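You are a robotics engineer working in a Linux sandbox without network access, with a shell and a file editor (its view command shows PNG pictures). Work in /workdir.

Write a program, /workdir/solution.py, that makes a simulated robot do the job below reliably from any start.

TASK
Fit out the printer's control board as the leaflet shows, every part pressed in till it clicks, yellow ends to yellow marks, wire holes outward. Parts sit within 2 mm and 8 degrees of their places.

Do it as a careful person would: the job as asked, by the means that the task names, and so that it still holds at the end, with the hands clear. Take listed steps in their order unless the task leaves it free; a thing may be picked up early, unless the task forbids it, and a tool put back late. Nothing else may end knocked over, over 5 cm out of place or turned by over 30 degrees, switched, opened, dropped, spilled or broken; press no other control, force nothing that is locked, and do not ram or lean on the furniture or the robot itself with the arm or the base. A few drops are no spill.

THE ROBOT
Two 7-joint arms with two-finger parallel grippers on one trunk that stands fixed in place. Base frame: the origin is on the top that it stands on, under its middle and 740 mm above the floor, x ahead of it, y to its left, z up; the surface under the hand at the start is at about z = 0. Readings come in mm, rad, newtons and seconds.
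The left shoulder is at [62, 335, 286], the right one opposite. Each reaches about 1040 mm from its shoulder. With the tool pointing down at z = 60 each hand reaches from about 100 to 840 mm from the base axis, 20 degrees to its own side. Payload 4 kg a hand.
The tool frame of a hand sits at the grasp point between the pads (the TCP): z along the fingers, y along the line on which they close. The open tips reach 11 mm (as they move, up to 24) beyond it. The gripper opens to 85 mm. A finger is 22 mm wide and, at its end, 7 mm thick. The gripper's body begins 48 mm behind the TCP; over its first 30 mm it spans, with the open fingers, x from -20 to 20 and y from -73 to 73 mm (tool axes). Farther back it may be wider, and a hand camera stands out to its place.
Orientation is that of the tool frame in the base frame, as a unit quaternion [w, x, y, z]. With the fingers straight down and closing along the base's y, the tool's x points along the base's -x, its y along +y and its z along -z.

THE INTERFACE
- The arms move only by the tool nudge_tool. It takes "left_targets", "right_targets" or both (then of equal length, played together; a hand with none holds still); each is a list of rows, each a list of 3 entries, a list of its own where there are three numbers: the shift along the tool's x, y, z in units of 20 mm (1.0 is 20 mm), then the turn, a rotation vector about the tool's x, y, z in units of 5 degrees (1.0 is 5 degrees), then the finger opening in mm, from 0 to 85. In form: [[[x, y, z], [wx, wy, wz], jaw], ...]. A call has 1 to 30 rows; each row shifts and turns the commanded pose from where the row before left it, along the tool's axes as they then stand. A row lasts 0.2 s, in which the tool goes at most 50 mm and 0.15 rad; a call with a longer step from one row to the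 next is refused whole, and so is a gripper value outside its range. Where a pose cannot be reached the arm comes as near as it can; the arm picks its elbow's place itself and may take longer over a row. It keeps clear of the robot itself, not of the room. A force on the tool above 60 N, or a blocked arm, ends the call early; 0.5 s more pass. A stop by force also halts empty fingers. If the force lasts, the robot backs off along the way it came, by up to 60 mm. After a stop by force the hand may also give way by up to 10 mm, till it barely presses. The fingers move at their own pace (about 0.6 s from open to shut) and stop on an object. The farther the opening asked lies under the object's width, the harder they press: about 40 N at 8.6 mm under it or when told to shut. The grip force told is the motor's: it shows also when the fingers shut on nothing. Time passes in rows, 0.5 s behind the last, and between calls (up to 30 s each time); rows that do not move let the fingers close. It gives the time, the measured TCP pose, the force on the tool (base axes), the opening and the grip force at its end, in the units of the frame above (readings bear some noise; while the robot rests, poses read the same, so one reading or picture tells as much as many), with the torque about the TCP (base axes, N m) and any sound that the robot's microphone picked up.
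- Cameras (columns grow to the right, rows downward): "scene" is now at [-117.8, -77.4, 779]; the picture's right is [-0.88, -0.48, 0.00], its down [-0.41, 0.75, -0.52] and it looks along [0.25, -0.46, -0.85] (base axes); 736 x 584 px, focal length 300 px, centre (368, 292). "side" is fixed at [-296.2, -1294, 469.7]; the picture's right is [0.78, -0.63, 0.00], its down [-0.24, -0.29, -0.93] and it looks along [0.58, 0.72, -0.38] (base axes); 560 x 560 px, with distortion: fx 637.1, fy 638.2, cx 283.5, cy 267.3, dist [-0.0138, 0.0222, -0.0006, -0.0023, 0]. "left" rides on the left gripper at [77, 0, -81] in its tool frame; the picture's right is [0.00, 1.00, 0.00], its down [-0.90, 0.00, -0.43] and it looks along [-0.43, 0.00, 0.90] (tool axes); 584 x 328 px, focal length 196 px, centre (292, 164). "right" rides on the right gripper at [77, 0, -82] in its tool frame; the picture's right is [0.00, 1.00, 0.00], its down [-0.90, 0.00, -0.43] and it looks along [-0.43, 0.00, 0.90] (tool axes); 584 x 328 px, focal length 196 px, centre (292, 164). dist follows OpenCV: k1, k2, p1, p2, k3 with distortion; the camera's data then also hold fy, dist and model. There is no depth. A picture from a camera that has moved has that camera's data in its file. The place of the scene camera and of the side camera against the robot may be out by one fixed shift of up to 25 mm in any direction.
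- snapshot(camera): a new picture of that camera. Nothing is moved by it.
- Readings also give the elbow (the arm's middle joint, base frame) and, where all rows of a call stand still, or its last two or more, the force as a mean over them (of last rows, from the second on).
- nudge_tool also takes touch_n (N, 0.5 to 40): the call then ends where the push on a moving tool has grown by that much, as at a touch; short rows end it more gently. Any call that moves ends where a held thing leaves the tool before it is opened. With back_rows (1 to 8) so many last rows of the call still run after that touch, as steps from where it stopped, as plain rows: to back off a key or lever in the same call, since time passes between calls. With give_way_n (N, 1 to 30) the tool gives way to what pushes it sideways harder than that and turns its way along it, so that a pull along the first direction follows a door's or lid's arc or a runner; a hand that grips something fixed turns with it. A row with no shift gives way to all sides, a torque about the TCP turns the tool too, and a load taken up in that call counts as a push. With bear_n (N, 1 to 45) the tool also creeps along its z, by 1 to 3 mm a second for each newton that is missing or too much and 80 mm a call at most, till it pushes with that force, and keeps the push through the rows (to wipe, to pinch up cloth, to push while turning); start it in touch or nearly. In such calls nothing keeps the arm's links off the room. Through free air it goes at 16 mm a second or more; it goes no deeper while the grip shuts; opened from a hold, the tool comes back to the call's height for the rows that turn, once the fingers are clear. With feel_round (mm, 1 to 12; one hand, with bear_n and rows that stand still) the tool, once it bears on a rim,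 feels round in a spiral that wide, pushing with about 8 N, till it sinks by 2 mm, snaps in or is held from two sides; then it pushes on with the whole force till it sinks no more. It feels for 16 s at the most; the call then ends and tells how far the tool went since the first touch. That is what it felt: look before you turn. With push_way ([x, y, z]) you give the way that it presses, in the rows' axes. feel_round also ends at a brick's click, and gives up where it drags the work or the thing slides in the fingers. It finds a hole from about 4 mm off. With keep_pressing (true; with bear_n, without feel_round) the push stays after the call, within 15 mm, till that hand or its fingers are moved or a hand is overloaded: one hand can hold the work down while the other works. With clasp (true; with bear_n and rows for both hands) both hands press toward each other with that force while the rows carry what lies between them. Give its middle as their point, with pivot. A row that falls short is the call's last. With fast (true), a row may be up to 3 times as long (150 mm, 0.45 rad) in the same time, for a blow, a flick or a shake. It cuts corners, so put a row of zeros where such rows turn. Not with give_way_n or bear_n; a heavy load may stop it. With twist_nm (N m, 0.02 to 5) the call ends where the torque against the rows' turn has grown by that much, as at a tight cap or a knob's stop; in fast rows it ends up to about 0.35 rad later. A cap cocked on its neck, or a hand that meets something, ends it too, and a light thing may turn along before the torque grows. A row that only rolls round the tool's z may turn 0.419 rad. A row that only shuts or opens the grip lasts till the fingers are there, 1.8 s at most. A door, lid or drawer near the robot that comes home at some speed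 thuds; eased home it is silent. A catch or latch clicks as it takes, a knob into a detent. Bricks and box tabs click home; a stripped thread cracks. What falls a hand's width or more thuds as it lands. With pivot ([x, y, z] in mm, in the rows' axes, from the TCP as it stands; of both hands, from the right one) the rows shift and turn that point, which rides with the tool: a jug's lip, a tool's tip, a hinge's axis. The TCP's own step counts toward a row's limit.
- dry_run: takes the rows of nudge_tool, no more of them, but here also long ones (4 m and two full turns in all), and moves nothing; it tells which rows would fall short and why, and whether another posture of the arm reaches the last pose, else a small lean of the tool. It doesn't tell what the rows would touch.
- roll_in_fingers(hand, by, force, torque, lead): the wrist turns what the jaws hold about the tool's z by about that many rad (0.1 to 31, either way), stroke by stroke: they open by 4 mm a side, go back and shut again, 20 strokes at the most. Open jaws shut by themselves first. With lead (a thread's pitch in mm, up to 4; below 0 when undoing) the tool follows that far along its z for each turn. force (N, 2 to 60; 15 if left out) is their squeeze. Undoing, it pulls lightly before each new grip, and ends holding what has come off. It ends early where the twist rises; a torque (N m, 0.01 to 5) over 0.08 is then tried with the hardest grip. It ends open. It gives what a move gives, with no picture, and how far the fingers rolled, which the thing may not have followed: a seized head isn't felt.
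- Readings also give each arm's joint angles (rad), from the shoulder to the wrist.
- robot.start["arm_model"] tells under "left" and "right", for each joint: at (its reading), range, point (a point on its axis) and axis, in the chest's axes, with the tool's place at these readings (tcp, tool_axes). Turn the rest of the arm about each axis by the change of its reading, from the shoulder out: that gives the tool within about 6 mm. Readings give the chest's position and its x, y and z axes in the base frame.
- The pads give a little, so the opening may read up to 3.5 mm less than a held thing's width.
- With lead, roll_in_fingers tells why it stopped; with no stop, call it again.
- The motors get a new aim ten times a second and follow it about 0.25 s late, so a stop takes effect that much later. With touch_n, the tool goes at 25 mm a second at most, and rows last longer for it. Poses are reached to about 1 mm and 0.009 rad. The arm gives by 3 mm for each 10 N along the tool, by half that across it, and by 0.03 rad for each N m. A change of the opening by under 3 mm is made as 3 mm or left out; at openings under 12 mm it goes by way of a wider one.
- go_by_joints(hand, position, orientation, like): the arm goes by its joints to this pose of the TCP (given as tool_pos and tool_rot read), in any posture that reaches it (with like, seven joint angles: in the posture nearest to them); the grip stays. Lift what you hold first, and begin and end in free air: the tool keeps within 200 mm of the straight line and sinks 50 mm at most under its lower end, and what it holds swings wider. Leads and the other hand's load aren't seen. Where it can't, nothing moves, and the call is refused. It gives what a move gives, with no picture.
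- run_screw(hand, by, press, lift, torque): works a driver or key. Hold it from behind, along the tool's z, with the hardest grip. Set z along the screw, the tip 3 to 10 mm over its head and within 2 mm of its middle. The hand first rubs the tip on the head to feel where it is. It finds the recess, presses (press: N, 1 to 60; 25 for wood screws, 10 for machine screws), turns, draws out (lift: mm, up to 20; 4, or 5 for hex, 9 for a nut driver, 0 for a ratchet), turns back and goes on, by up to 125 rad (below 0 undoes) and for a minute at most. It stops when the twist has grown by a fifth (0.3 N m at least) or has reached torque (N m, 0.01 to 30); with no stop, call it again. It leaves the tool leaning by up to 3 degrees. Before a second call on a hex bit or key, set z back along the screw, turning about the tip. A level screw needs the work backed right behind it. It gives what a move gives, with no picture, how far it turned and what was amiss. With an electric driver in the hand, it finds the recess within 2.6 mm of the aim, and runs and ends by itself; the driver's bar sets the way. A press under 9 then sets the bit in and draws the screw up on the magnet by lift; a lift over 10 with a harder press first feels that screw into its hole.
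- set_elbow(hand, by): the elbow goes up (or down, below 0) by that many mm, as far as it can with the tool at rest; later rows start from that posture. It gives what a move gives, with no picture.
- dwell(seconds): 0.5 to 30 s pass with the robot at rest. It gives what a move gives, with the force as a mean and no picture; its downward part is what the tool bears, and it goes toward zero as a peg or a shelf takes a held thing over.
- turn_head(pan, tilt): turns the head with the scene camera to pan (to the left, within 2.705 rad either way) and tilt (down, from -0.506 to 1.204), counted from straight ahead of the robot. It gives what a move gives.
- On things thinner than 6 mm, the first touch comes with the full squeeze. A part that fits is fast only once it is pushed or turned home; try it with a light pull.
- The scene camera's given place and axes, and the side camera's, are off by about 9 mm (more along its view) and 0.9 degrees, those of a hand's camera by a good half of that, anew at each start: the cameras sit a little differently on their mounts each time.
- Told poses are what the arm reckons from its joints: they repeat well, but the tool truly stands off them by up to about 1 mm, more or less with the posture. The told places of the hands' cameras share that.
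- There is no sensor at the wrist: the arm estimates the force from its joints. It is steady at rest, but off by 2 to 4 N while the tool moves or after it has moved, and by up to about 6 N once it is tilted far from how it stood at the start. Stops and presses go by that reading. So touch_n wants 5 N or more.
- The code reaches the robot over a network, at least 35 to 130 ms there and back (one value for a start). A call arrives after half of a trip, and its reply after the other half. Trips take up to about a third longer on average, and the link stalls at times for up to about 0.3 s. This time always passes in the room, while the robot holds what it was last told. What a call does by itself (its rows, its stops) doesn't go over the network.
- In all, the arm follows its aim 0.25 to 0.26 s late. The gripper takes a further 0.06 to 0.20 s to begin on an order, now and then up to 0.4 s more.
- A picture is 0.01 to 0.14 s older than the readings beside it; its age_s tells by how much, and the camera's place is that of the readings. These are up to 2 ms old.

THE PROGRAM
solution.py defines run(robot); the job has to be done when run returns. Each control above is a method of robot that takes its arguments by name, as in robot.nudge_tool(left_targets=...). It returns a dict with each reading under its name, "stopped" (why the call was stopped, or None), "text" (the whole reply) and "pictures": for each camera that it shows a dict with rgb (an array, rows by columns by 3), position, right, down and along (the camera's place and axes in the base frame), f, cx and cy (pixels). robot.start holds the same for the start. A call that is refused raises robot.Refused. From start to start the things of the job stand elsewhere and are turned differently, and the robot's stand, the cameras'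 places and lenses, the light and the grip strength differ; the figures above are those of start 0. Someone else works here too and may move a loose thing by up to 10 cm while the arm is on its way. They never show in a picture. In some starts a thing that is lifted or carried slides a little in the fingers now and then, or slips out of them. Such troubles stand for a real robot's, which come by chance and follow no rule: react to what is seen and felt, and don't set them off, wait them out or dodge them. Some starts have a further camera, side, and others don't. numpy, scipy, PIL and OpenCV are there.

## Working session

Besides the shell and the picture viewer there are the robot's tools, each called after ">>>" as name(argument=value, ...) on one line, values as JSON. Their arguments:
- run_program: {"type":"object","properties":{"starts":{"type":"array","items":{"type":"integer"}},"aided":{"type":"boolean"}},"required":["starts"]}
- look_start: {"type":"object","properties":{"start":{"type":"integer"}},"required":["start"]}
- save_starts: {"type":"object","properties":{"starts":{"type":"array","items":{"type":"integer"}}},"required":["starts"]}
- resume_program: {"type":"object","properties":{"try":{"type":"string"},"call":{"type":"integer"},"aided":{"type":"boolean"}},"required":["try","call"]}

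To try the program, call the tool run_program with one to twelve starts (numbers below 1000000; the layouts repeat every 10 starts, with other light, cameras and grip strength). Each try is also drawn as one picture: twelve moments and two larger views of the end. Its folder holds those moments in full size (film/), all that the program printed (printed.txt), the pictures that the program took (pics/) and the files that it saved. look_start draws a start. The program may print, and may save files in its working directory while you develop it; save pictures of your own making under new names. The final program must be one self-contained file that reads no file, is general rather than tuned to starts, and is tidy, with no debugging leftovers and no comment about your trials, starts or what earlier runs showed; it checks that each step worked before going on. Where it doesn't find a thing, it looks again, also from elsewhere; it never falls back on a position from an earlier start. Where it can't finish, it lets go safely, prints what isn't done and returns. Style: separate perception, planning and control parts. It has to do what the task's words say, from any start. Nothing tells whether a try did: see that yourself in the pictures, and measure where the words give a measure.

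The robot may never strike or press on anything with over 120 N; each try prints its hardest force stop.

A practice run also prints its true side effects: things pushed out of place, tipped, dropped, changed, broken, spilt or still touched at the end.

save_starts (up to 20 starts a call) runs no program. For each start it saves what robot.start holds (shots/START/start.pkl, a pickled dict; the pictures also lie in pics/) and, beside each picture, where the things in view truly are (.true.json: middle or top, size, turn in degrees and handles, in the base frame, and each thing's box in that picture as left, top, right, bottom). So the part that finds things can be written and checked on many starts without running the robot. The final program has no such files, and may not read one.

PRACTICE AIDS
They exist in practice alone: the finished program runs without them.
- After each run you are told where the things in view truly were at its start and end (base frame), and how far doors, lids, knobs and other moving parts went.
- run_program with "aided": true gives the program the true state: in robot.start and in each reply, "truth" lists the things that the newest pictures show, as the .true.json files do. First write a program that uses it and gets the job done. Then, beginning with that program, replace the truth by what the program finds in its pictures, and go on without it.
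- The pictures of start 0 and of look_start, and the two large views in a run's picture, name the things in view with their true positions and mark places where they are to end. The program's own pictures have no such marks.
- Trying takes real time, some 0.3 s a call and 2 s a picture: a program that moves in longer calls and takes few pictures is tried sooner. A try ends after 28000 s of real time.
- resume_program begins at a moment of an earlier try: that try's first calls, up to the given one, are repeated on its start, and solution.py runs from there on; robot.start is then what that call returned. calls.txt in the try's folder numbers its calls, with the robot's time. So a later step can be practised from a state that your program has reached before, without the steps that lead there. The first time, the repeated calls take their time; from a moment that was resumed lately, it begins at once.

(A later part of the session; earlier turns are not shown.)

>>> run_program(starts=[72,73,74,75,76,77,78,81,84,88,109,110], aided=true)

```text
start 72: the program ran to its end; ended at 2075 s after 1104 calls; force stops 0; side effects: none; picture: runs/038_start72/film.png
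truly, at the start (base frame, mm): stepper driver middle [373.0, -98.0, 7.0], turned 26.0 degrees; stepper driver middle [372.0, -69.0, 7.0], turned -14.0 degrees; stepper driver middle [130.0, -297.0, 11.0], turned -73.0 degrees; stepper driver middle [346.0, -282.0, 11.0], turned -130.0 degrees; extruder driver middle [126.0, 142.0, 7.0], turned 161.0 degrees; blade fuse middle [148.0, -395.0, 3.0], turned 29.0 degrees; blade fuse middle [127.0, -42.0, 3.0], turned -173.0 degrees; blade fuse middle [96.0, -395.0, 3.0], turned 143.0 degrees; wide terminal block middle [98.0, -122.0, 7.0], turned 68.0 degrees; wide terminal block middle [450.0, -563.0, 7.0], turned -34.0 degrees; narrow terminal block middle [389.0, -181.0, 6.0], turned 104.0 degrees; narrow terminal block middle [355.0, -655.0, 6.0], turned 152.0 degrees; plug-in relay middle [133.0, -190.0, 8.0], turned 79.0 degrees; radio module middle [160.0, -656.0, 8.0], turned 46.0 degrees; fan bridge middle [334.0, -499.0, 20.0], turned -90.0 degrees; leaflet middle [555.0, -186.0, 133.0], turned -100.0 degrees
truly, at the end (base frame, mm): stepper driver middle [281.0, -280.0, 40.0], turned -90.0 degrees; stepper driver middle [281.0, -310.0, 40.0], turned -90.0 degrees; stepper driver middle [281.0, -250.0, 40.0], turned -90.0 degrees; stepper driver middle [281.0, -220.0, 40.0], turned -89.0 degrees; extruder driver middle [281.0, -340.0, 40.0], turned -91.0 degrees; blade fuse middle [241.0, -202.0, 38.0], turned 90.0 degrees; blade fuse middle [241.0, -226.0, 38.0], turned 90.0 degrees; blade fuse middle [241.0, -250.0, 38.0], turned 90.0 degrees; wide terminal block middle [197.0, -214.0, 39.0], turned -90.0 degrees; wide terminal block middle [197.0, -258.0, 39.0], turned -90.0 degrees; narrow terminal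 block middle [197.0, -302.0, 39.0], turned -90.0 degrees; narrow terminal block middle [197.0, -342.0, 39.0], turned -90.0 degrees; plug-in relay middle [239.0, -310.0, 39.0], turned 91.0 degrees; radio module middle [241.0, -350.0, 36.0], turned -90.0 degrees; fan bridge middle [281.0, -280.0, 46.0], turned 90.0 degrees; fan duct middle [305.0, 771.0, 7.0], turned -90.0 degrees
All parts are fitted.
real 2 troubles 2114s cpu 374s sim 2075s views 228 calls 1104 mem 411

start 73: the program ran to its end; ended at 2099 s after 1074 calls; force stops 0; side effects: none; picture: runs/038_start73/film.png
truly, at the start (base frame, mm): stepper driver middle [65.0, -97.0, 7.0], turned 60.0 degrees; stepper driver middle [399.0, -196.0, 7.0], turned 65.0 degrees; stepper driver middle [349.0, -131.0, 11.0], turned 84.0 degrees; stepper driver middle [78.0, -144.0, 11.0], turned 159.0 degrees; extruder driver middle [100.0, 106.0, 7.0], turned -18.0 degrees; blade fuse middle [361.0, -349.0, 3.0], turned 127.0 degrees; blade fuse middle [337.0, -35.0, 3.0], turned 133.0 degrees; wide terminal block middle [222.0, -58.0, 10.0], turned 151.0 degrees; wide terminal block middle [299.0, -343.0, 7.0], turned -35.0 degrees; narrow terminal block middle [387.0, 7.0, 6.0], turned -88.0 degrees; narrow terminal block middle [354.0, -287.0, 6.0], turned -6.0 degrees; plug-in relay middle [106.0, -208.0, 8.0], turned 90.0 degrees; radio module middle [62.0, -198.0, 8.0], turned -70.0 degrees; fan bridge middle [319.0, -482.0, 16.0], turned 89.0 degrees; leaflet middle [538.0, -89.0, 133.0], turned -85.0 degrees; thing middle [525.0, -620.0, 83.0], turned 90.0 degrees
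truly, at the end (base frame, mm): stepper driver middle [281.0, -180.0, 40.0], turned -91.0 degrees; stepper driver middle [281.0, -210.0, 40.0], turned -91.0 degrees; stepper driver middle [281.0, -120.0, 40.0], turned -90.0 degrees; stepper driver middle [281.0, -150.0, 40.0], turned -91.0 degrees; extruder driver middle [281.0, -240.0, 40.0], turned -91.0 degrees; blade fuse middle [241.0, -102.0, 38.0], turned 90.0 degrees; blade fuse middle [241.0, -126.0, 38.0], turned 90.0 degrees; blade fuse middle [241.0, -150.0, 38.0], turned 90.0 degrees; wide terminal block middle [197.0, -158.0, 39.0], turned -90.0 degrees; wide terminal block middle [197.0, -114.0, 39.0], turned -90.0 degrees; narrow terminal block middle [197.0, -202.0, 39.0], turned -90.0 degrees; narrow terminal block middle [197.0, -242.0, 39.0], turned -90.0 degrees; plug-in relay middle [239.0, -210.0, 39.0], turned 89.0 degrees; radio module middle [241.0, -250.0, 36.0], turned -90.0 degrees; fan bridge middle [281.0, -180.0, 46.0], turned 90.0 degrees
All parts are fitted.
real 0 troubles 1927s cpu 301s sim 2099s views 209 calls 1074 mem 422

start 74: the program ran to its end; ended at 2577 s after 1353 calls; force stops 0; side effects: none; picture: runs/038_start74/film.png
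truly, at the start (base frame, mm): stepper driver middle [185.0, -63.0, 13.0], turned 72.0 degrees; stepper driver middle [289.0, 10.0, 7.0], turned 148.0 degrees; stepper driver middle [81.0, -32.0, 11.0], turned 149.0 degrees; stepper driver middle [316.0, -261.0, 15.0], turned 115.0 degrees; extruder driver middle [312.0, 124.0, 7.0], turned -70.0 degrees; blade fuse middle [351.0, -561.0, 3.0], turned -81.0 degrees; blade fuse middle [373.0, 136.0, 3.0], turned -115.0 degrees; blade fuse middle [220.0, -543.0, 3.0], turned -169.0 degrees; wide terminal block middle [360.0, -193.0, 7.0], turned -138.0 degrees; wide terminal block middle [172.0, -570.0, 7.0], turned 66.0 degrees; narrow terminal block middle [321.0, 200.0, 6.0], turned 175.0 degrees; narrow terminal block middle [362.0, -291.0, 6.0], turned 155.0 degrees; plug-in relay middle [103.0, 136.0, 8.0], turned -55.0 degrees; radio module middle [140.0, -112.0, 8.0], turned -90.0 degrees; fan bridge middle [360.0, -428.0, 16.0], turned 75.0 degrees; thing middle [525.0, -620.0, 83.0], turned 90.0 degrees
truly, at the end (base frame, mm): stepper driver middle [281.0, -210.0, 40.0], turned -90.0 degrees; stepper driver middle [281.0, -180.0, 40.0], turned -89.0 degrees; stepper driver middle [281.0, -120.0, 40.0], turned -89.0 degrees; stepper driver middle [281.0, -150.0, 40.0], turned -89.0 degrees; extruder driver middle [281.0, -240.0, 40.0], turned -89.0 degrees; blade fuse middle [241.0, -102.0, 38.0], turned 90.0 degrees; blade fuse middle [241.0, -126.0, 38.0], turned 90.0 degrees; blade fuse middle [241.0, -150.0, 38.0], turned 90.0 degrees; wide terminal block middle [197.0, -158.0, 39.0], turned -90.0 degrees; wide terminal block middle [197.0, -114.0, 39.0], turned -90.0 degrees; narrow terminal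 block middle [197.0, -242.0, 39.0], turned -89.0 degrees; narrow terminal block middle [197.0, -202.0, 39.0], turned -89.0 degrees; plug-in relay middle [239.0, -210.0, 39.0], turned 90.0 degrees; radio module middle [241.0, -250.0, 36.0], turned -90.0 degrees; fan bridge middle [281.0, -180.0, 46.0], turned -90.0 degrees; new fan middle [205.0, 600.0, 8.0], turned -82.0 degrees
All parts are fitted.
real 3 troubles 2356s cpu 463s sim 2577s views 277 calls 1353 mem 422

start 75: the program ran to its end; ended at 1926 s after 1065 calls; force stops 0; side effects: none; picture: runs/038_start75/film.png
truly, at the start (base frame, mm): stepper driver middle [88.0, -97.0, 7.0], turned -170.0 degrees; stepper driver middle [141.0, -421.0, 15.0], turned 41.0 degrees; stepper driver middle [63.0, -581.0, 11.0], turned 127.0 degrees; stepper driver middle [39.0, -777.0, 11.0], turned -99.0 degrees; extruder driver middle [-13.0, -227.0, 7.0], turned 139.0 degrees; blade fuse middle [277.0, -384.0, 3.0], turned 17.0 degrees; blade fuse middle [27.0, -169.0, 3.0], turned 122.0 degrees; blade fuse middle [29.0, -821.0, 3.0], turned 142.0 degrees; wide terminal block middle [306.0, -585.0, 7.0], turned -86.0 degrees; wide terminal block middle [75.0, -702.0, 7.0], turned -127.0 degrees; narrow terminal block middle [-16.0, -365.0, 6.0], turned -20.0 degrees; narrow terminal block middle [269.0, -791.0, 6.0], turned 111.0 degrees; plug-in relay middle [320.0, -397.0, 8.0], turned 175.0 degrees; radio module middle [57.0, -513.0, 8.0], turned -116.0 degrees; fan bridge middle [320.0, -797.0, 16.0], turned 90.0 degrees; thing middle [505.0, -70.0, 83.0], turned 90.0 degrees
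truly, at the end (base frame, mm): stepper driver middle [231.0, -470.0, 40.0], turned -90.0 degrees; stepper driver middle [231.0, -560.0, 40.0], turned -89.0 degrees; stepper driver middle [231.0, -530.0, 40.0], turned -89.0 degrees; extruder driver middle [231.0, -590.0, 40.0], turned -90.0 degrees; blade fuse middle [191.0, -452.0, 38.0], turned -90.0 degrees; blade fuse middle [191.0, -476.0, 38.0], turned -90.0 degrees; blade fuse middle [191.0, -500.0, 38.0], turned -90.0 degrees; wide terminal block middle [147.0, -508.0, 39.0], turned -91.0 degrees; wide terminal block middle [147.0, -464.0, 39.0], turned -91.0 degrees; narrow terminal block middle [147.0, -552.0, 39.0], turned -90.0 degrees; narrow terminal block middle [147.0, -592.0, 39.0], turned -89.0 degrees; plug-in relay middle [189.0, -560.0, 39.0], turned -89.0 degrees; radio module middle [191.0, -600.0, 36.0], turned -90.0 degrees; fan bridge middle [231.0, -530.0, 46.0], turned 90.0 degrees; parts holder middle [170.0, -770.0, 7.0], turned -90.0 degrees; fan guard middle [155.0, 530.0, 5.0], turned -90.0 degrees
All parts are fitted.
real 0 troubles 1948s cpu 324s sim 1926s views 212 calls 1065 mem 427

start 76: the program ran to its end; ended at 1974 s after 1104 calls; force stops 0; side effects: none; picture: runs/038_start76/film.png
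truly, at the start (base frame, mm): stepper driver middle [239.0, -309.0, 7.0], turned 153.0 degrees; stepper driver middle [53.0, -410.0, 7.0], turned 51.0 degrees; stepper driver middle [52.0, -470.0, 11.0], turned 41.0 degrees; stepper driver middle [346.0, -506.0, 11.0], turned -74.0 degrees; extruder driver middle [272.0, -255.0, 7.0], turned -98.0 degrees; blade fuse middle [63.0, -521.0, 3.0], turned 17.0 degrees; blade fuse middle [306.0, -630.0, 3.0], turned 50.0 degrees; blade fuse middle [203.0, -652.0, 6.0], turned -70.0 degrees; wide terminal block middle [299.0, -418.0, 7.0], turned 137.0 degrees; wide terminal block middle [40.0, -746.0, 7.0], turned -100.0 degrees; narrow terminal block middle [4.0, -570.0, 6.0], turned -2.0 degrees; narrow terminal block middle [19.0, -667.0, 6.0], turned -91.0 degrees; plug-in relay middle [279.0, -490.0, 8.0], turned -84.0 degrees; radio module middle [270.0, -584.0, 12.0], turned 165.0 degrees; fan bridge middle [320.0, -752.0, 16.0], turned -85.0 degrees; thing middle [505.0, -70.0, 83.0], turned 90.0 degrees
truly, at the end (base frame, mm): stepper driver middle [231.0, -500.0, 40.0], turned -90.0 degrees; stepper driver middle [231.0, -560.0, 40.0], turned -90.0 degrees; stepper driver middle [231.0, -530.0, 40.0], turned -91.0 degrees; stepper driver middle [231.0, -470.0, 41.0], turned -90.0 degrees; extruder driver middle [231.0, -590.0, 40.0], turned -90.0 degrees; blade fuse middle [191.0, -452.0, 38.0], turned -90.0 degrees; blade fuse middle [191.0, -476.0, 38.0], turned -90.0 degrees; blade fuse middle [191.0, -500.0, 38.0], turned -90.0 degrees; wide terminal block middle [147.0, -464.0, 39.0], turned -90.0 degrees; wide terminal block middle [147.0, -508.0, 39.0], turned -91.0 degrees; narrow terminal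 block middle [147.0, -592.0, 39.0], turned -90.0 degrees; narrow terminal block middle [147.0, -552.0, 39.0], turned -91.0 degrees; plug-in relay middle [189.0, -560.0, 39.0], turned -90.0 degrees; radio module middle [191.0, -600.0, 36.0], turned -90.0 degrees; fan bridge middle [231.0, -530.0, 46.0], turned 90.0 degrees; parts holder middle [170.0, -770.0, 7.0], turned -90.0 degrees
All parts are fitted.
real 2 troubles 2023s cpu 338s sim 1974s views 232 calls 1104 mem 426

start 77: the program ran to its end; ended at 1905 s after 1028 calls; force stops 0; side effects: none; picture: runs/038_start77/film.png
truly, at the start (base frame, mm): stepper driver middle [106.0, 161.0, 7.0], turned -85.0 degrees; stepper driver middle [398.0, 41.0, 7.0], turned 85.0 degrees; stepper driver middle [326.0, -113.0, 11.0], turned 131.0 degrees; stepper driver middle [439.0, -415.0, 11.0], turned -122.0 degrees; extruder driver middle [109.0, 2.0, 7.0], turned 119.0 degrees; blade fuse middle [299.0, -465.0, 3.0], turned 92.0 degrees; blade fuse middle [147.0, -167.0, 3.0], turned -135.0 degrees; blade fuse middle [375.0, -451.0, 3.0], turned 93.0 degrees; wide terminal block middle [395.0, -123.0, 7.0], turned -136.0 degrees; wide terminal block middle [105.0, -210.0, 7.0], turned 154.0 degrees; narrow terminal block middle [329.0, 102.0, 6.0], turned -55.0 degrees; narrow terminal block middle [355.0, -174.0, 6.0], turned -107.0 degrees; plug-in relay middle [93.0, 45.0, 8.0], turned -19.0 degrees; radio module middle [389.0, -334.0, 8.0], turned -31.0 degrees; fan bridge middle [43.0, -482.0, 16.0], turned -93.0 degrees; leaflet middle [549.0, -145.0, 133.0], turned -96.0 degrees
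truly, at the end (base frame, mm): stepper driver middle [281.0, -150.0, 40.0], turned -91.0 degrees; stepper driver middle [281.0, -210.0, 40.0], turned -90.0 degrees; stepper driver middle [281.0, -180.0, 40.0], turned -90.0 degrees; stepper driver middle [281.0, -120.0, 40.0], turned -91.0 degrees; extruder driver middle [281.0, -240.0, 40.0], turned -91.0 degrees; blade fuse middle [241.0, -102.0, 38.0], turned 90.0 degrees; blade fuse middle [241.0, -126.0, 38.0], turned 90.0 degrees; blade fuse middle [241.0, -150.0, 38.0], turned 90.0 degrees; wide terminal block middle [197.0, -114.0, 39.0], turned -90.0 degrees; wide terminal block middle [197.0, -158.0, 39.0], turned -90.0 degrees; narrow terminal block middle [197.0, -202.0, 39.0], turned -90.0 degrees; narrow terminal block middle [197.0, -242.0, 39.0], turned -90.0 degrees; plug-in relay middle [240.0, -210.0, 40.0], turned 90.0 degrees; radio module middle [241.0, -250.0, 36.0], turned -90.0 degrees; fan bridge middle [281.0, -180.0, 46.0], turned -90.0 degrees; new fan middle [205.0, 600.0, 8.0], turned -82.0 degrees
All parts are fitted.
real 0 troubles 1787s cpu 270s sim 1905s views 196 calls 1028 mem 385

start 78: the program ran to its end; ended at 2120 s after 1103 calls; force stops 0; side effects: none; picture: runs/038_start78/film.png
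truly, at the start (base frame, mm): stepper driver middle [355.0, -41.0, 7.0], turned 164.0 degrees; stepper driver middle [134.0, -71.0, 7.0], turned 16.0 degrees; stepper driver middle [206.0, -311.0, 11.0], turned -170.0 degrees; stepper driver middle [117.0, -147.0, 11.0], turned -22.0 degrees; extruder driver middle [112.0, -222.0, 7.0], turned -85.0 degrees; blade fuse middle [380.0, -485.0, 3.0], turned 90.0 degrees; blade fuse middle [303.0, -70.0, 11.0], turned 176.0 degrees; blade fuse middle [350.0, -167.0, 3.0], turned 79.0 degrees; wide terminal block middle [405.0, -190.0, 7.0], turned -110.0 degrees; wide terminal block middle [395.0, -340.0, 7.0], turned -104.0 degrees; narrow terminal block middle [129.0, -265.0, 6.0], turned -10.0 degrees; narrow terminal block middle [141.0, -385.0, 6.0], turned -74.0 degrees; plug-in relay middle [131.0, 171.0, 8.0], turned 29.0 degrees; radio module middle [336.0, -287.0, 8.0], turned 90.0 degrees; fan bridge middle [307.0, -430.0, 20.0], turned -85.0 degrees; leaflet middle [549.0, -237.0, 133.0], turned -89.0 degrees
truly, at the end (base frame, mm): stepper driver middle [281.0, -180.0, 40.0], turned -90.0 degrees; stepper driver middle [281.0, -210.0, 40.0], turned -89.0 degrees; stepper driver middle [281.0, -150.0, 40.0], turned -90.0 degrees; stepper driver middle [281.0, -120.0, 40.0], turned -91.0 degrees; extruder driver middle [281.0, -240.0, 40.0], turned -90.0 degrees; blade fuse middle [241.0, -102.0, 38.0], turned 90.0 degrees; blade fuse middle [241.0, -126.0, 38.0], turned 90.0 degrees; blade fuse middle [241.0, -150.0, 38.0], turned 90.0 degrees; wide terminal block middle [197.0, -158.0, 39.0], turned -90.0 degrees; wide terminal block middle [197.0, -114.0, 39.0], turned -91.0 degrees; narrow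 terminal block middle [197.0, -202.0, 39.0], turned -90.0 degrees; narrow terminal block middle [197.0, -242.0, 39.0], turned -90.0 degrees; plug-in relay middle [239.0, -210.0, 39.0], turned -90.0 degrees; radio module middle [241.0, -250.0, 36.0], turned -90.0 degrees; fan bridge middle [281.0, -180.0, 46.0], turned 90.0 degrees; new fan middle [205.0, 600.0, 8.0], turned -82.0 degrees
All parts are fitted.
real 1 troubles 1958s cpu 305s sim 2120s views 209 calls 1103 mem 418

start 81: the program ran to its end; ended at 1947 s after 1025 calls; force stops 0; side effects: none; picture: runs/038_start81/film.png
truly, at the start (base frame, mm): stepper driver middle [218.0, -186.0, 7.0], turned -101.0 degrees; stepper driver middle [55.0, -91.0, 7.0], turned 119.0 degrees; stepper driver middle [431.0, -814.0, 11.0], turned -129.0 degrees; stepper driver middle [19.0, -624.0, 11.0], turned -20.0 degrees; extruder driver middle [345.0, -246.0, 7.0], turned 77.0 degrees; blade fuse middle [342.0, -751.0, 3.0], turned -54.0 degrees; blade fuse middle [256.0, -383.0, 3.0], turned 179.0 degrees; blade fuse middle [261.0, -810.0, 3.0], turned -93.0 degrees; wide terminal block middle [32.0, -414.0, 7.0], turned 93.0 degrees; wide terminal block middle [112.0, -662.0, 7.0], turned -99.0 degrees; narrow terminal block middle [5.0, -539.0, 6.0], turned 94.0 degrees; narrow terminal block middle [366.0, -820.0, 6.0], turned 19.0 degrees; plug-in relay middle [349.0, -496.0, 8.0], turned -48.0 degrees; radio module middle [46.0, -569.0, 8.0], turned 148.0 degrees; fan bridge middle [328.0, -625.0, 16.0], turned -87.0 degrees; thing middle [505.0, -70.0, 83.0], turned 90.0 degrees
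truly, at the end (base frame, mm): stepper driver middle [231.0, -500.0, 40.0], turned -90.0 degrees; stepper driver middle [231.0, -560.0, 40.0], turned -90.0 degrees; stepper driver middle [231.0, -530.0, 40.0], turned -90.0 degrees; stepper driver middle [231.0, -470.0, 40.0], turned -89.0 degrees; extruder driver middle [231.0, -590.0, 40.0], turned -90.0 degrees; blade fuse middle [191.0, -452.0, 38.0], turned -90.0 degrees; blade fuse middle [191.0, -476.0, 38.0], turned -90.0 degrees; blade fuse middle [191.0, -500.0, 38.0], turned -90.0 degrees; wide terminal block middle [147.0, -464.0, 39.0], turned -90.0 degrees; wide terminal block middle [147.0, -508.0, 39.0], turned -90.0 degrees; narrow terminal block middle [147.0, -592.0, 39.0], turned -89.0 degrees; narrow terminal block middle [147.0, -552.0, 39.0], turned -90.0 degrees; plug-in relay middle [189.0, -559.0, 40.0], turned 90.0 degrees; radio module middle [191.0, -600.0, 36.0], turned -91.0 degrees; fan bridge middle [231.0, -530.0, 46.0], turned 90.0 degrees; parts holder middle [170.0, -770.0, 7.0], turned -90.0 degrees
All parts are fitted.
real 1 troubles 1879s cpu 292s sim 1947s views 199 calls 1025 mem 519

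start 84: the program ran to its end; ended at 1983 s after 1067 calls; force stops 0; side effects: none; picture: runs/038_start84/film.png
truly, at the start (base frame, mm): stepper driver middle [185.0, -63.0, 13.0], turned 71.0 degrees; stepper driver middle [289.0, 10.0, 7.0], turned 148.0 degrees; stepper driver middle [81.0, -32.0, 11.0], turned 149.0 degrees; stepper driver middle [316.0, -261.0, 15.0], turned 115.0 degrees; extruder driver middle [312.0, 124.0, 7.0], turned -70.0 degrees; blade fuse middle [351.0, -561.0, 3.0], turned -81.0 degrees; blade fuse middle [373.0, 135.0, 3.0], turned -115.0 degrees; blade fuse middle [220.0, -543.0, 3.0], turned -169.0 degrees; wide terminal block middle [360.0, -193.0, 7.0], turned -138.0 degrees; wide terminal block middle [171.0, -570.0, 7.0], turned 66.0 degrees; narrow terminal block middle [321.0, 200.0, 6.0], turned 174.0 degrees; narrow terminal block middle [362.0, -291.0, 6.0], turned 155.0 degrees; plug-in relay middle [103.0, 136.0, 8.0], turned -55.0 degrees; radio module middle [140.0, -112.0, 8.0], turned -90.0 degrees; fan bridge middle [360.0, -428.0, 16.0], turned 75.0 degrees; leaflet middle [498.0, -106.0, 133.0], turned -91.0 degrees
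truly, at the end (base frame, mm): stepper driver middle [281.0, -210.0, 40.0], turned -90.0 degrees; stepper driver middle [281.0, -180.0, 40.0], turned -91.0 degrees; stepper driver middle [281.0, -150.0, 40.0], turned -91.0 degrees; stepper driver middle [281.0, -120.0, 40.0], turned -90.0 degrees; extruder driver middle [281.0, -240.0, 40.0], turned -90.0 degrees; blade fuse middle [241.0, -102.0, 38.0], turned 90.0 degrees; blade fuse middle [241.0, -126.0, 38.0], turned 90.0 degrees; blade fuse middle [241.0, -150.0, 38.0], turned 90.0 degrees; wide terminal block middle [197.0, -114.0, 39.0], turned -90.0 degrees; wide terminal block middle [197.0, -158.0, 39.0], turned -90.0 degrees; narrow terminal block middle [197.0, -202.0, 39.0], turned -90.0 degrees; narrow terminal block middle [197.0, -242.0, 39.0], turned -90.0 degrees; plug-in relay middle [239.0, -210.0, 39.0], turned 90.0 degrees; radio module middle [241.0, -250.0, 36.0], turned -90.0 degrees; fan bridge middle [281.0, -180.0, 46.0], turned -90.0 degrees; broken fan middle [305.0, 600.0, 8.0], turned -102.0 degrees
All parts are fitted.
real 2 troubles 2135s cpu 391s sim 1983s views 215 calls 1067 mem 493

start 88: the program ran to its end; ended at 3061 s after 1556 calls; force stops 0; side effects: none; picture: runs/038_start88/film.png
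truly, at the start (base frame, mm): stepper driver middle [355.0, -41.0, 7.0], turned 164.0 degrees; stepper driver middle [134.0, -71.0, 7.0], turned 16.0 degrees; stepper driver middle [206.0, -311.0, 11.0], turned -170.0 degrees; stepper driver middle [117.0, -147.0, 11.0], turned -22.0 degrees; extruder driver middle [112.0, -222.0, 7.0], turned -85.0 degrees; blade fuse middle [380.0, -485.0, 3.0], turned 90.0 degrees; blade fuse middle [303.0, -70.0, 11.0], turned 176.0 degrees; blade fuse middle [350.0, -167.0, 3.0], turned 79.0 degrees; wide terminal block middle [405.0, -190.0, 7.0], turned -110.0 degrees; wide terminal block middle [395.0, -340.0, 7.0], turned -104.0 degrees; narrow terminal block middle [129.0, -265.0, 6.0], turned -10.0 degrees; narrow terminal block middle [141.0, -385.0, 6.0], turned -74.0 degrees; plug-in relay middle [131.0, 171.0, 8.0], turned 29.0 degrees; radio module middle [336.0, -287.0, 8.0], turned 90.0 degrees; fan bridge middle [307.0, -430.0, 20.0], turned -85.0 degrees; thing middle [524.0, -620.0, 83.0], turned 90.0 degrees
truly, at the end (base frame, mm): stepper driver middle [281.0, -180.0, 40.0], turned -90.0 degrees; stepper driver middle [281.0, -210.0, 40.0], turned -91.0 degrees; stepper driver middle [281.0, -150.0, 40.0], turned -90.0 degrees; stepper driver middle [281.0, -120.0, 40.0], turned -89.0 degrees; extruder driver middle [281.0, -240.0, 40.0], turned -92.0 degrees; blade fuse middle [241.0, -102.0, 38.0], turned 90.0 degrees; blade fuse middle [241.0, -126.0, 38.0], turned 90.0 degrees; blade fuse middle [241.0, -150.0, 38.0], turned 90.0 degrees; wide terminal block middle [197.0, -158.0, 39.0], turned -90.0 degrees; wide terminal block middle [197.0, -114.0, 39.0], turned -91.0 degrees; narrow terminal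 block middle [197.0, -242.0, 39.0], turned -90.0 degrees; narrow terminal block middle [197.0, -202.0, 40.0], turned 90.0 degrees; plug-in relay middle [239.0, -210.0, 39.0], turned -89.0 degrees; radio module middle [241.0, -250.0, 37.0], turned -90.0 degrees; fan bridge middle [281.0, -180.0, 46.0], turned 90.0 degrees; new fan middle [205.0, 600.0, 8.0], turned -82.0 degrees
Not fitted: HOT END (narrow terminal block)
real 5 troubles 2405s cpu 424s sim 3061s views 341 calls 1556 mem 394

start 109: the program ran to its end; ended at 2118 s after 1070 calls; force stops 0; side effects: none; picture: runs/038_start109/film.png
truly, at the start (base frame, mm): stepper driver middle [336.0, -83.0, 7.0], turned -161.0 degrees; stepper driver middle [62.0, -26.0, 7.0], turned -135.0 degrees; stepper driver middle [395.0, -118.0, 11.0], turned 44.0 degrees; stepper driver middle [329.0, -255.0, 11.0], turned -117.0 degrees; extruder driver middle [151.0, -114.0, 7.0], turned 76.0 degrees; blade fuse middle [251.0, -604.0, 3.0], turned -84.0 degrees; blade fuse middle [347.0, 13.0, 3.0], turned 165.0 degrees; blade fuse middle [44.0, -252.0, 3.0], turned -162.0 degrees; wide terminal block middle [334.0, 141.0, 7.0], turned -4.0 degrees; wide terminal block middle [385.0, -252.0, 7.0], turned 122.0 degrees; narrow terminal block middle [306.0, 75.0, 6.0], turned 87.0 degrees; narrow terminal block middle [358.0, -185.0, 6.0], turned 154.0 degrees; plug-in relay middle [141.0, 207.0, 8.0], turned 74.0 degrees; radio module middle [243.0, -350.0, 16.0], turned 89.0 degrees; fan bridge middle [371.0, -547.0, 16.0], turned -72.0 degrees; leaflet middle [541.0, -163.0, 133.0], turned -94.0 degrees
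truly, at the end (base frame, mm): stepper driver middle [281.0, -180.0, 40.0], turned -90.0 degrees; stepper driver middle [281.0, -210.0, 40.0], turned -90.0 degrees; stepper driver middle [281.0, -120.0, 40.0], turned -90.0 degrees; stepper driver middle [281.0, -150.0, 40.0], turned -91.0 degrees; extruder driver middle [281.0, -240.0, 40.0], turned -91.0 degrees; blade fuse middle [241.0, -102.0, 38.0], turned 90.0 degrees; blade fuse middle [241.0, -126.0, 38.0], turned 90.0 degrees; blade fuse middle [241.0, -150.0, 38.0], turned 90.0 degrees; wide terminal block middle [197.0, -114.0, 39.0], turned -90.0 degrees; wide terminal block middle [197.0, -158.0, 39.0], turned -89.0 degrees; narrow terminal block middle [197.0, -242.0, 39.0], turned -90.0 degrees; narrow terminal block middle [197.0, -202.0, 39.0], turned -89.0 degrees; plug-in relay middle [239.0, -210.0, 39.0], turned 91.0 degrees; radio module middle [241.0, -250.0, 36.0], turned -90.0 degrees; fan bridge middle [281.0, -180.0, 46.0], turned 90.0 degrees; broken fan middle [305.0, 600.0, 8.0], turned -102.0 degrees
All parts are fitted.
real 0 troubles 2023s cpu 313s sim 2118s views 197 calls 1070 mem 362

start 110: the program ran to its end; ended at 1682 s after 950 calls; force stops 0; side effects: none; picture: runs/038_start110/film.png
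truly, at the start (base frame, mm): stepper driver middle [417.0, -192.0, 7.0], turned 49.0 degrees; stepper driver middle [424.0, -365.0, 7.0], turned 24.0 degrees; stepper driver middle [408.0, -408.0, 11.0], turned 83.0 degrees; stepper driver middle [322.0, -328.0, 11.0], turned 50.0 degrees; extruder driver middle [333.0, -113.0, 7.0], turned -85.0 degrees; blade fuse middle [375.0, -690.0, 3.0], turned 108.0 degrees; blade fuse middle [358.0, -498.0, 3.0], turned -17.0 degrees; blade fuse middle [182.0, -902.0, 3.0], turned -89.0 degrees; wide terminal block middle [367.0, -305.0, 7.0], turned -101.0 degrees; wide terminal block middle [89.0, -889.0, 7.0], turned 110.0 degrees; narrow terminal block middle [114.0, -608.0, 6.0], turned 147.0 degrees; narrow terminal block middle [347.0, -608.0, 6.0], turned 30.0 degrees; plug-in relay middle [92.0, -133.0, 8.0], turned -164.0 degrees; radio module middle [46.0, -510.0, 8.0], turned 140.0 degrees; fan bridge middle [383.0, -822.0, 16.0], turned -95.0 degrees; thing middle [555.0, -20.0, 83.0], turned 90.0 degrees
truly, at the end (base frame, mm): stepper driver middle [281.0, -450.0, 40.0], turned -90.0 degrees; stepper driver middle [281.0, -420.0, 40.0], turned -90.0 degrees; stepper driver middle [281.0, -510.0, 40.0], turned -90.0 degrees; stepper driver middle [281.0, -480.0, 40.0], turned -91.0 degrees; extruder driver middle [281.0, -540.0, 40.0], turned -90.0 degrees; blade fuse middle [241.0, -402.0, 38.0], turned -90.0 degrees; blade fuse middle [241.0, -426.0, 38.0], turned -90.0 degrees; blade fuse middle [241.0, -450.0, 38.0], turned -90.0 degrees; wide terminal block middle [197.0, -414.0, 39.0], turned -90.0 degrees; wide terminal block middle [197.0, -458.0, 39.0], turned -90.0 degrees; narrow terminal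 block middle [197.0, -542.0, 39.0], turned -90.0 degrees; narrow terminal block middle [197.0, -502.0, 39.0], turned -90.0 degrees; plug-in relay middle [239.0, -510.0, 39.0], turned -90.0 degrees; radio module middle [241.0, -550.0, 36.0], turned -90.0 degrees; fan bridge middle [281.0, -480.0, 46.0], turned 90.0 degrees; parts holder middle [220.0, -720.0, 7.0], turned -90.0 degrees
All parts are fitted.
real 0 troubles 1668s cpu 254s sim 1682s views 199 calls 950 mem 365
```

```bash
cd /workdir; grep -H "!!!" runs/038_*/log.txt | grep -v "All parts\|real" | cut -c1-160; grep -l "hardest press of base" runs/038*/log.txt; grep -n "SEAT d" runs/038_start75/log.txt | cut -c1-230 | head -6; n=$(grep -n "MOVE.*FAN \|MOVE.*HOT END" runs/038_start88/log.txt | head -1 | cut -d: -f1); tail -n +$((n-25)) runs/038_start88/log.txt | grep -v "^    #\|BOARD\|CARRY\|ELBOW" | cut -c1-240 | head -170
```

```text
runs/038_start72/log.txt:!!! RELAY: the relay did not click in
runs/038_start72/log.txt:!!! RADIO: the right hand lost its part
runs/038_start74/log.txt:!!! E: the extruder driver no longer lies as it was seen
runs/038_start74/log.txt:!!! Z1: the right hand lost its part
runs/038_start74/log.txt:!!! POWER: the right hand lost its part
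runs/038_start76/log.txt:!!! X: the stepper driver did not click in
runs/038_start76/log.txt:!!! Y: the right hand lost its part
runs/038_start78/log.txt:!!! RADIO: the radio module did not click in
runs/038_start81/log.txt:!!! E: the extruder driver no longer lies as it was seen
runs/038_start84/log.txt:!!! Y: the stepper driver did not click in
runs/038_start84/log.txt:!!! HOT END: the left hand found no way to [ 94. 184.  38.]
runs/038_start88/log.txt:!!! HOT END: the right hand lost its part
runs/038_start88/log.txt:!!! HOT END: the fingers did not get round the narrow terminal block
runs/038_start88/log.txt:!!! HOT END: the narrow terminal block does not sit rightly
runs/038_start88/log.txt:!!! HOT END: the right hand lost its part
runs/038_start88/log.txt:!!! HOT END: no narrow terminal block was found
runs/038_start88/log.txt:!!! Not fitted: HOT END (narrow terminal block)
617:  SEAT d066_seat stepper  [87, 88] expl 0.42 [(0.2, 1.9, 1.0), (2.0, 3.5, 1.01), (0.1, 178.9, 1.17)] 0.4s TRUE stepper driver d[-0.2 -0.2  0.9] yaw-90.0 tilt0
620:  SEAT d067_seat stepper  [87, 88] expl 0.41 [(0.5, 1.4, 1.0), (0.9, 1.2, 1.01), (0.1, 179.4, 1.23)] 0.4s TRUE stepper driver d[-0.2 -0.2  0.9] yaw-90.0 tilt0
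623:  SEAT d068_seat stepper  [87, 88] expl 0.39 [(0.5, 0.8, 1.0), (0.8, 1.0, 1.0), (0.2, 179.6, 1.21)] 0.4s TRUE stepper driver d[-0.1 -0.2  0.9] yaw-89.0 tilt0
626:  SEAT d069_seat stepper  [87, 88] expl 0.38 [(0.4, 1.5, 1.0), (1.1, 2.0, 1.01), (0.3, 179.8, 1.2)] 0.4s TRUE stepper driver d[-0.1 -0.2  0.9] yaw-89.0 tilt0
629:  SEAT d070_seat extruder [87, 88] expl 0.32 [(0.2, 0.9, 1.0), (1.5, 1.1, 1.01), (0.1, 179.6, 1.09)] 0.3s TRUE extruder driver d[-0.  -0.2  0.9] yaw-90.0 tilt0
907:  SEAT d100_seat 10 A fus [124, 125] expl 0.79 [(0.4, 2.8, 1.0), (0.9, 1.8, 1.03)] 0.3s TRUE blade fuse d[-0.3 -0.2  0.2] yaw-90.0 tilt1
   view 133 _views<_any_views
   view 134 _views<_any_views
  SEAT d104_seat radio mo [133, 134] expl 0.76 [(0.4, 3.4, 0.96), (0.6, 3.2, 0.97), (0.1, 179.8, 1.59)] 0.4s TRUE radio module d[-0.1  0.3  0.8] yaw-90.0 tilt3
   view 135 _views<_any_views
   view 136 _views<_any_views
   view 137 _views<_any_views
  REC d105_rec [135, 136, 137]  [ 128.1 -264.9    6. ] up [-0. -1. -0.] [('narrow t', 0.79, 881), ('narrow t', 0.78, 898), ('narrow t', 0.71, 1068)] 2.1s TRUE narrow terminal block d[ 0.9 -0.1 -0. ] yaw-10.0 tilt90
   HOLES 135 0.0
   HOLES 136 0.95
   HOLES 137 0.0
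 MOVE d106_plan FAN narrow terminal block [ 128.1 -264.9    6. ] right h0 tilt 46>46 cost 9.7 [2.7 3.1] [ 379.2 -113.1] 1.5s pad [-7.   0.  22.5]
   view 138 _confirm<_take
  CONF d107_conf 138 [ 0.2  0.2 -0. ] 0.1deg expl 0.80 TRUE narrow terminal block d[ 0.7 -0.4 -0. ] yaw-10.0 tilt90
   view 139 _confirm<_take
  CONF d108_conf 139 [-0.4  0.2 -0. ] 0.5deg expl 0.70 TRUE narrow terminal block d[ 1.  -0.6 -0. ] yaw-10.0 tilt90
   view 140 _read_hold<_lay_down
  HAND d109_hand 140 [-0.5  0.3 -0.1  0.1  0.2  0. ] expl 0.89 0.2s TRUE narrow terminal block d[-0.   0.1  0.3] yaw49.0 tilt90
   view 141 _confirm<_lay_down
  CONF d110_conf 141 [-0.1  0.5 -0. ] 1.0deg expl 0.85 TRUE narrow terminal block d[ 0.6 -0.5 -0.1] yaw105.0 tilt90
 MOVE d111_plan FAN narrow terminal block [ 379.4 -114.5    6.1] right h0 tilt 22>68 cost 3.8 [2.2 4. ] SEAT 0.1s pad [ 1.4  0.  22.9]
   view 142 _confirm<_take
  CONF d112_conf 142 [ 0.1 -0.5  0. ] 0.4deg expl 0.71 TRUE narrow terminal block d[ 0.6 -0.1 -0.1] yaw105.0 tilt90
   view 143 _confirm<_take
  CONF d113_conf 143 [-0.   1.3  0. ] 0.4deg expl 0.37 TRUE narrow terminal block d[ 0.6 -1.4 -0.1] yaw105.0 tilt90
   view 144 _read_hold<_check_hold
  HAND d114_hand 144 [ 0.5  0.2  0.5  0.1  0.2 -0.1] expl 0.85 0.2s TRUE narrow terminal block d[ 0.4 -0.1  0.6] yaw-89.0 tilt1
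   view 145 _aim<_insert
   view 146 _aim<_insert
   depth -1.2 at [-0.   0.2  9.2 -0.1 -0.2  0. ]
  PRESS [-0.3 -0.8 -8.6] 1.0deg None None
   depth 7.0 at [-0.3 -0.3  1.   0.9 -0.2 -0. ]
   depth 7.0 at [-0.3 -0.3  1.   0.9 -0.2 -0. ]
  PRESS [ 0.1  0.2 -1.7] 1.4deg snap None
   depth 8.1 at [-0.2  0.2 -0.1  2.2 -0.1 -0.1]
   final [-0.1  0.1 -0.3  0.8 -0.1 -0.1] open 6.0
   view 147 _views<_any_views
   view 148 _views<_any_views
   view 149 _views<_any_views
  REC d115_rec [147, 148, 149]  [ 140.4 -384.7    6.1] up [ 0. -1. -0.] [('narrow t', 0.8, 1240), ('narrow t', 0.79, 1259), ('narrow t', 0.72, 1402)] 2.1s TRUE narrow terminal block d[ 0.6 -0.3 -0.1] yaw-74.0 tilt90
   HOLES 147 0.0
   HOLES 148 0.62
   HOLES 149 0.0
   view 150 _views<_any_views
   view 151 _views<_any_views
  REC d116_rec [147, 148, 149]  [ 140.4 -384.7    6.1] up [ 0. -1. -0.] [('narrow t', 0.8, 1240), ('narrow t', 0.79, 1259), ('narrow t', 0.72, 1402)] 2.1s TRUE narrow terminal block d[ 0.6 -0.3 -0.1] yaw-74.0 tilt90
   HOLES 147 0.0
   HOLES 148 0.62
   HOLES 149 0.0
   view 152 _views<_any_views
   view 153 _views<_any_views
  REC d117_rec [147, 148, 149]  [ 140.4 -384.7    6.1] up [ 0. -1. -0.] [('narrow t', 0.8, 1240), ('narrow t', 0.79, 1259), ('narrow t', 0.72, 1402)] 2.0s TRUE narrow terminal block d[ 0.6 -0.3 -0.1] yaw-74.0 tilt90
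   HOLES 147 0.0
   HOLES 148 0.62
   HOLES 149 0.0
 MOVE d118_plan HOT END narrow terminal block [ 140.4 -384.7    6.1] right h0 tilt 46>46 cost 12.7 [2.7 3.1] [ 119. -164.] 1.8s pad [-7.   0.  22.5]
   view 154 _confirm<_take
  CONF d119_conf 154 [ 0.1  0.  -0. ] 0.3deg expl 0.85 TRUE narrow terminal block d[ 0.4 -0.3 -0.1] yaw-74.0 tilt90
   view 155 _confirm<_take
  CONF d120_conf 155 [-0.7  0.9 -0. ] 0.1deg expl 0.58 TRUE narrow terminal block d[ 1.1 -1.2 -0.1] yaw-74.0 tilt90
!!! HOT END: the right hand lost its part
   view 156 _views<_any_views
   view 157 _views<_any_views
   view 158 _views<_any_views
   view 159 _views<_any_views
  REC d121_rec [157, 158, 159] lean [ 155.9 -267.5    6. ] up [-0. -1. -0.] [('narrow t', 0.75, 2966), ('narrow t', 0.74, 2975), ('narrow t', 0.67, 3162)] 4.6s TRUE narrow terminal block d[ 1.1 -0.5  0. ] yaw-97.0 tilt90
   HOLES 157 0.0
   HOLES 158 0.0
   HOLES 159 1.0
 MOVE d122_plan HOT END narrow terminal block [ 155.9 -267.5    6. ] left h0 tilt 18>18 cost 16.3 [1.5 4. ] [ 380.8 -118.9] 1.5s pad [ 6.6  0.  29.7]
   view 160 _confirm<_take
  CONF d123_conf 160 [ 0.8 -0.6  0. ] 0.3deg expl 0.60 TRUE narrow terminal block d[0.3 0.1 0. ] yaw-97.0 tilt90
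!!! HOT END: the fingers did not get round the narrow terminal block
   view 161 _views<_any_views
   view 162 _views<_any_views
   view 163 _views<_any_views
  REC d124_rec [161, 162, 163] lean [ 156.3 -267.4    6. ] up [-0. -1.  0.] [('narrow t', 0.77, 2397), ('narrow t', 0.76, 2405), ('narrow t', 0.69, 2591)] 4.8s TRUE narrow terminal block d[ 0.7 -0.6  0. ] yaw-97.0 tilt90
   HOLES 161 0.0
   HOLES 162 0.0
   HOLES 163 1.0
 MOVE d125_plan HOT END narrow terminal block [ 156.3 -267.4    6. ] left h0 tilt 18>18 cost 16.0 [1.5 4. ] [ 380.8 -118.9] 1.5s pad [-6.2  0.  29.7]
   view 164 _confirm<_take
  CONF d126_conf 164 [ 0.6 -1.1  0. ] 0.1deg expl 0.77 TRUE narrow terminal block d[ 0.1  0.4 -0. ] yaw-97.0 tilt90
   view 165 _confirm<_take
  CONF d127_conf 165 [ 0.2 -0.2  0. ] 0.1deg expl 0.60 TRUE narrow terminal block d[-0.1  0.6 -0. ] yaw-97.0 tilt90
   view 166 _read_hold<_lay_down
  HAND d128_hand 166 [-0.5 -0.  -0.3  0.1 -0.  -0.2] expl 0.90 0.2s TRUE narrow terminal block d[-0.5 -0.8  0.6] yaw50.0 tilt90
   view 167 _confirm<_lay_down
  CONF d129_conf 167 [-0.1 -0.1  0. ] 0.1deg expl 0.73 TRUE narrow terminal block d[ 0.  -0.5 -0.1] yaw106.0 tilt90
 MOVE d130_plan HOT END narrow terminal block [ 380.  -116.5    6.1] right h0 tilt 26>64 cost 13.0 [2.2 2.4] [ 380. -116.] 0.9s pad [-3.8 -0.  26.1]
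   view 168 _confirm<_take
  CONF d131_conf 168 [-0.6 -0.9 -0. ] 0.9deg expl 0.72 TRUE narrow terminal block d[ 0.6  0.4 -0.1] yaw106.0 tilt90
   view 169 _confirm<_take
  CONF d132_conf 169 [-0.7  0.9 -0. ] 0.0deg expl 0.24 TRUE narrow terminal block d[ 1.3 -0.4 -0.1] yaw106.0 tilt90
   view 170 _read_hold<_lay_down
  HAND d133_hand 170 [ 0.6  0.3  0.5  0.2 -0.   0.1] expl 0.84 0.2s TRUE narrow terminal block d[0.1 0.6 2.1] yaw-75.0 tilt179
   view 171 _confirm<_lay_down
  CONF d134_conf 171 [-1.   1.1 -0. ] 0.3deg expl 0.70 
 MOVE d135_plan HOT END narrow terminal block [ 378.8 -115.7   11. ] right h0 tilt 24>66 cost 7.8 [2.4 2.2] [  65.1 -140.8] 1.4s pad [-5.  -0.  25.3]
   view 172 _confirm<_take
  CONF d136_conf 172 [ 0.5  0.  -0. ] 0.8deg expl 0.69 
   view 173 _confirm<_take
  CONF d137_conf 173 [-0.6  1.1 -0. ] 0.1deg expl 0.38 
   view 174 _read_hold<_lay_down
  HAND d138_hand 174 [0.7 0.2 0.8 0.1 0.2 0. ] expl 0.82 0.2s TRUE narrow terminal block d[ 0.6 -0.1  1.2] yaw147.0 tilt89
   view 175 _confirm<_lay_down
  CONF d139_conf 175 [0.1 0.5 0. ] 0.3deg expl 0.67 TRUE narrow terminal block d[-0.3 -0.5 -0.1] yaw-166.0 tilt90
 MOVE d140_plan HOT END narrow terminal block [  69.3 -139.5    6.1] right h0 tilt 42>48 cost 1.8 [2.2 4. ] SEAT 0.1s pad [-5.   0.  22.9]
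   view 176 _confirm<_take
  CONF d141_conf 176 [-0.8 -0.   0. ] 0.4deg expl 0.81 TRUE narrow terminal block d[ 0.5 -0.4 -0.1] yaw-166.0 tilt90
   view 177 _confirm<_take
  CONF d142_conf 177 [-0.5  0.1 -0. ] 0.2deg expl 0.75 TRUE narrow terminal block d[ 1.  -0.6 -0.1] yaw-166.0 tilt90
   view 178 _read_hold<_check_hold
  HAND d143_hand 178 [-0.5  0.3 -0.1 -0.  -0.5  0.1] expl 0.94 0.2s TRUE narrow terminal block d[-0.1 -0.2 -0.1] yaw55.0 tilt27
   view 179 _aim<_insert
   view 180 _aim<_insert
   depth -1.5 at [ 0.6  0.3  9.5 -0.1 -0.  -0. ]
  PRESS [-0.7  0.  -9.6] 0.5deg snap None
   depth 7.9 at [-0.1  0.1  0.1 -0.6 -0.1 -0.1]
   depth 7.9 at [-0.1  0.1  0.1 -0.6 -0.1 -0.1]
   depth 7.9 at [-0.1  0.1  0.1 -0.6 -0.1 -0.1]
   final [-0.   0.1  0.1 -0.3 -0.  -0.1] open 6.0
 MOVE d144_plan BED wide terminal block [ 405.3 -190.1    6.7] left h1 tilt 42>48 cost 3.5 [3.8 2.3] SEAT 0.1s pad [-3.  -0.  26.2]
   view 181 _confirm<_take
  CONF d145_conf 181 [ 0.2 -0.6 -0. ] 0.4deg expl 0.80 TRUE wide terminal block d[-0.5  0.6  0.3] yaw-110.0 tilt90
   view 182 _confirm<_take
  CONF d146_conf 182 [ 0.2 -0.  -0. ] 0.5deg expl 0.84 TRUE wide terminal block d[-0.8  0.7  0.3] yaw-110.0 tilt90
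   view 183 _read_hold<_check_hold
  HAND d147_hand 183 [ 0.3  0.1  0.3  0.1 -0.7 -0.1] expl 0.90 0.2s TRUE wide terminal block d[-0.2  0.6 -0.5] yaw-89.0 tilt24
   view 184 _aim<_insert
   view 185 _aim<_insert
   depth -1.4 at [ 0.4  0.   9.4  0.   0.1 -0. ]
  PRESS [-0.4  0.4 -8.8] 0.7deg None None
   depth 7.1 at [-0.3  0.3  0.9 -0.3  0.7 -0.1]
   depth 7.1 at [-0.3  0.3  0.9 -0.3  0.7 -0.1]
  PRESS [ 0.1  0.  -2.5] 1.0deg snap None
   depth 9.4 at [-0.4  0.  -1.4 -1.   1.3 -0.1]
   final [-0.4 -0.  -1.4 -0.4  0.7  0.1] open 6.0
   view 186 _views<_any_views
   view 187 _views<_any_views
   view 188 _views<_any_views
  REC d148_rec [186, 187, 188]  [ 395.1 -340.1    6.8] up [ 1. -0. -0.] [('wide ter', 0.84, 3115), ('wide ter', 0.68, 5052), ('wide ter', 0.67, 6551)] 1.9s TRUE wide terminal block d[-0.1  0.1  0.2] yaw-104.0 tilt90
   HOLES 186 1.0
   HOLES 187 1.0
   HOLES 188 1.0
 MOVE d149_plan POWER wide terminal block [ 395.1 -340.1    6.8] left h1 tilt 34>56 cost 3.9 [2.2 2.2] SEAT 0.1s pad [-3.4  0.  27. ]
   view 189 _confirm<_take
  CONF d150_conf 189 [ 0.6 -0.  -0. ] 0.2deg expl 0.71 TRUE wide terminal block d[-0.7  0.1  0.2] yaw-104.0 tilt90
   view 190 _confirm<_take
  CONF d151_conf 190 [ 0.5 -0.1 -0. ] 0.2deg expl 0.84 TRUE wide terminal block d[-1.3  0.3  0.2] yaw-104.0 tilt90
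   view 191 _read_hold<_check_hold
  HAND d152_hand 191 [ 0.  -0.1 -0.  -0.  -1.4  0.1] expl 0.78 0.1s TRUE wide terminal block d[-0.1  0.2  0.3] yaw-90.0 tilt0
   view 192 _aim<_insert
   view 193 _aim<_insert
   depth -1.8 at [ 0.3 -0.4  9.8 -0.  -0.1 -0.1]
  PRESS [ 0.2  0.9 -9.5] 0.8deg None None
   depth 7.5 at [ 0.2  0.3  0.5 -0.5  0.5 -0.1]
   depth 7.5 at [ 0.2  0.3  0.5 -0.5  0.5 -0.1]
  PRESS [ 0.1 -0.2 -2.5] 0.8deg snap None
   depth 9.7 at [ 0.  -0.1 -1.7 -0.9  1.2 -0.3]
   final [-0.1  0.  -1.7 -0.6  0.6 -0.3] open 6.0
   view 194 _views<_any_views
   view 195 _views<_any_views
  SEAT d153_seat narrow t [194, 195] expl 0.73 [(0.2, 1.2, 1.0), (0.9, 1.1, 1.0), (0.1, 179.7, 1.06)] 0.2s TRUE narrow terminal block d[-0.1  0.5  0.3] yaw-90.0 tilt0
   HOLES 194 0.05
   HOLES 195 1.0
  SEAT d154_seat narrow t [194, 195] expl 0.70 [(0.7, 2.2, 0.98), (2.9, 2.5, 1.06), (0.1, 179.7, 0.94)] 0.3s TRUE narrow terminal block d[0.  0.5 0.3] yaw90.0 tilt0
   HOLES 194 -0.44
   HOLES 195 -1.0
   view 196 _views<_any_views
   view 197 _views<_any_views
```

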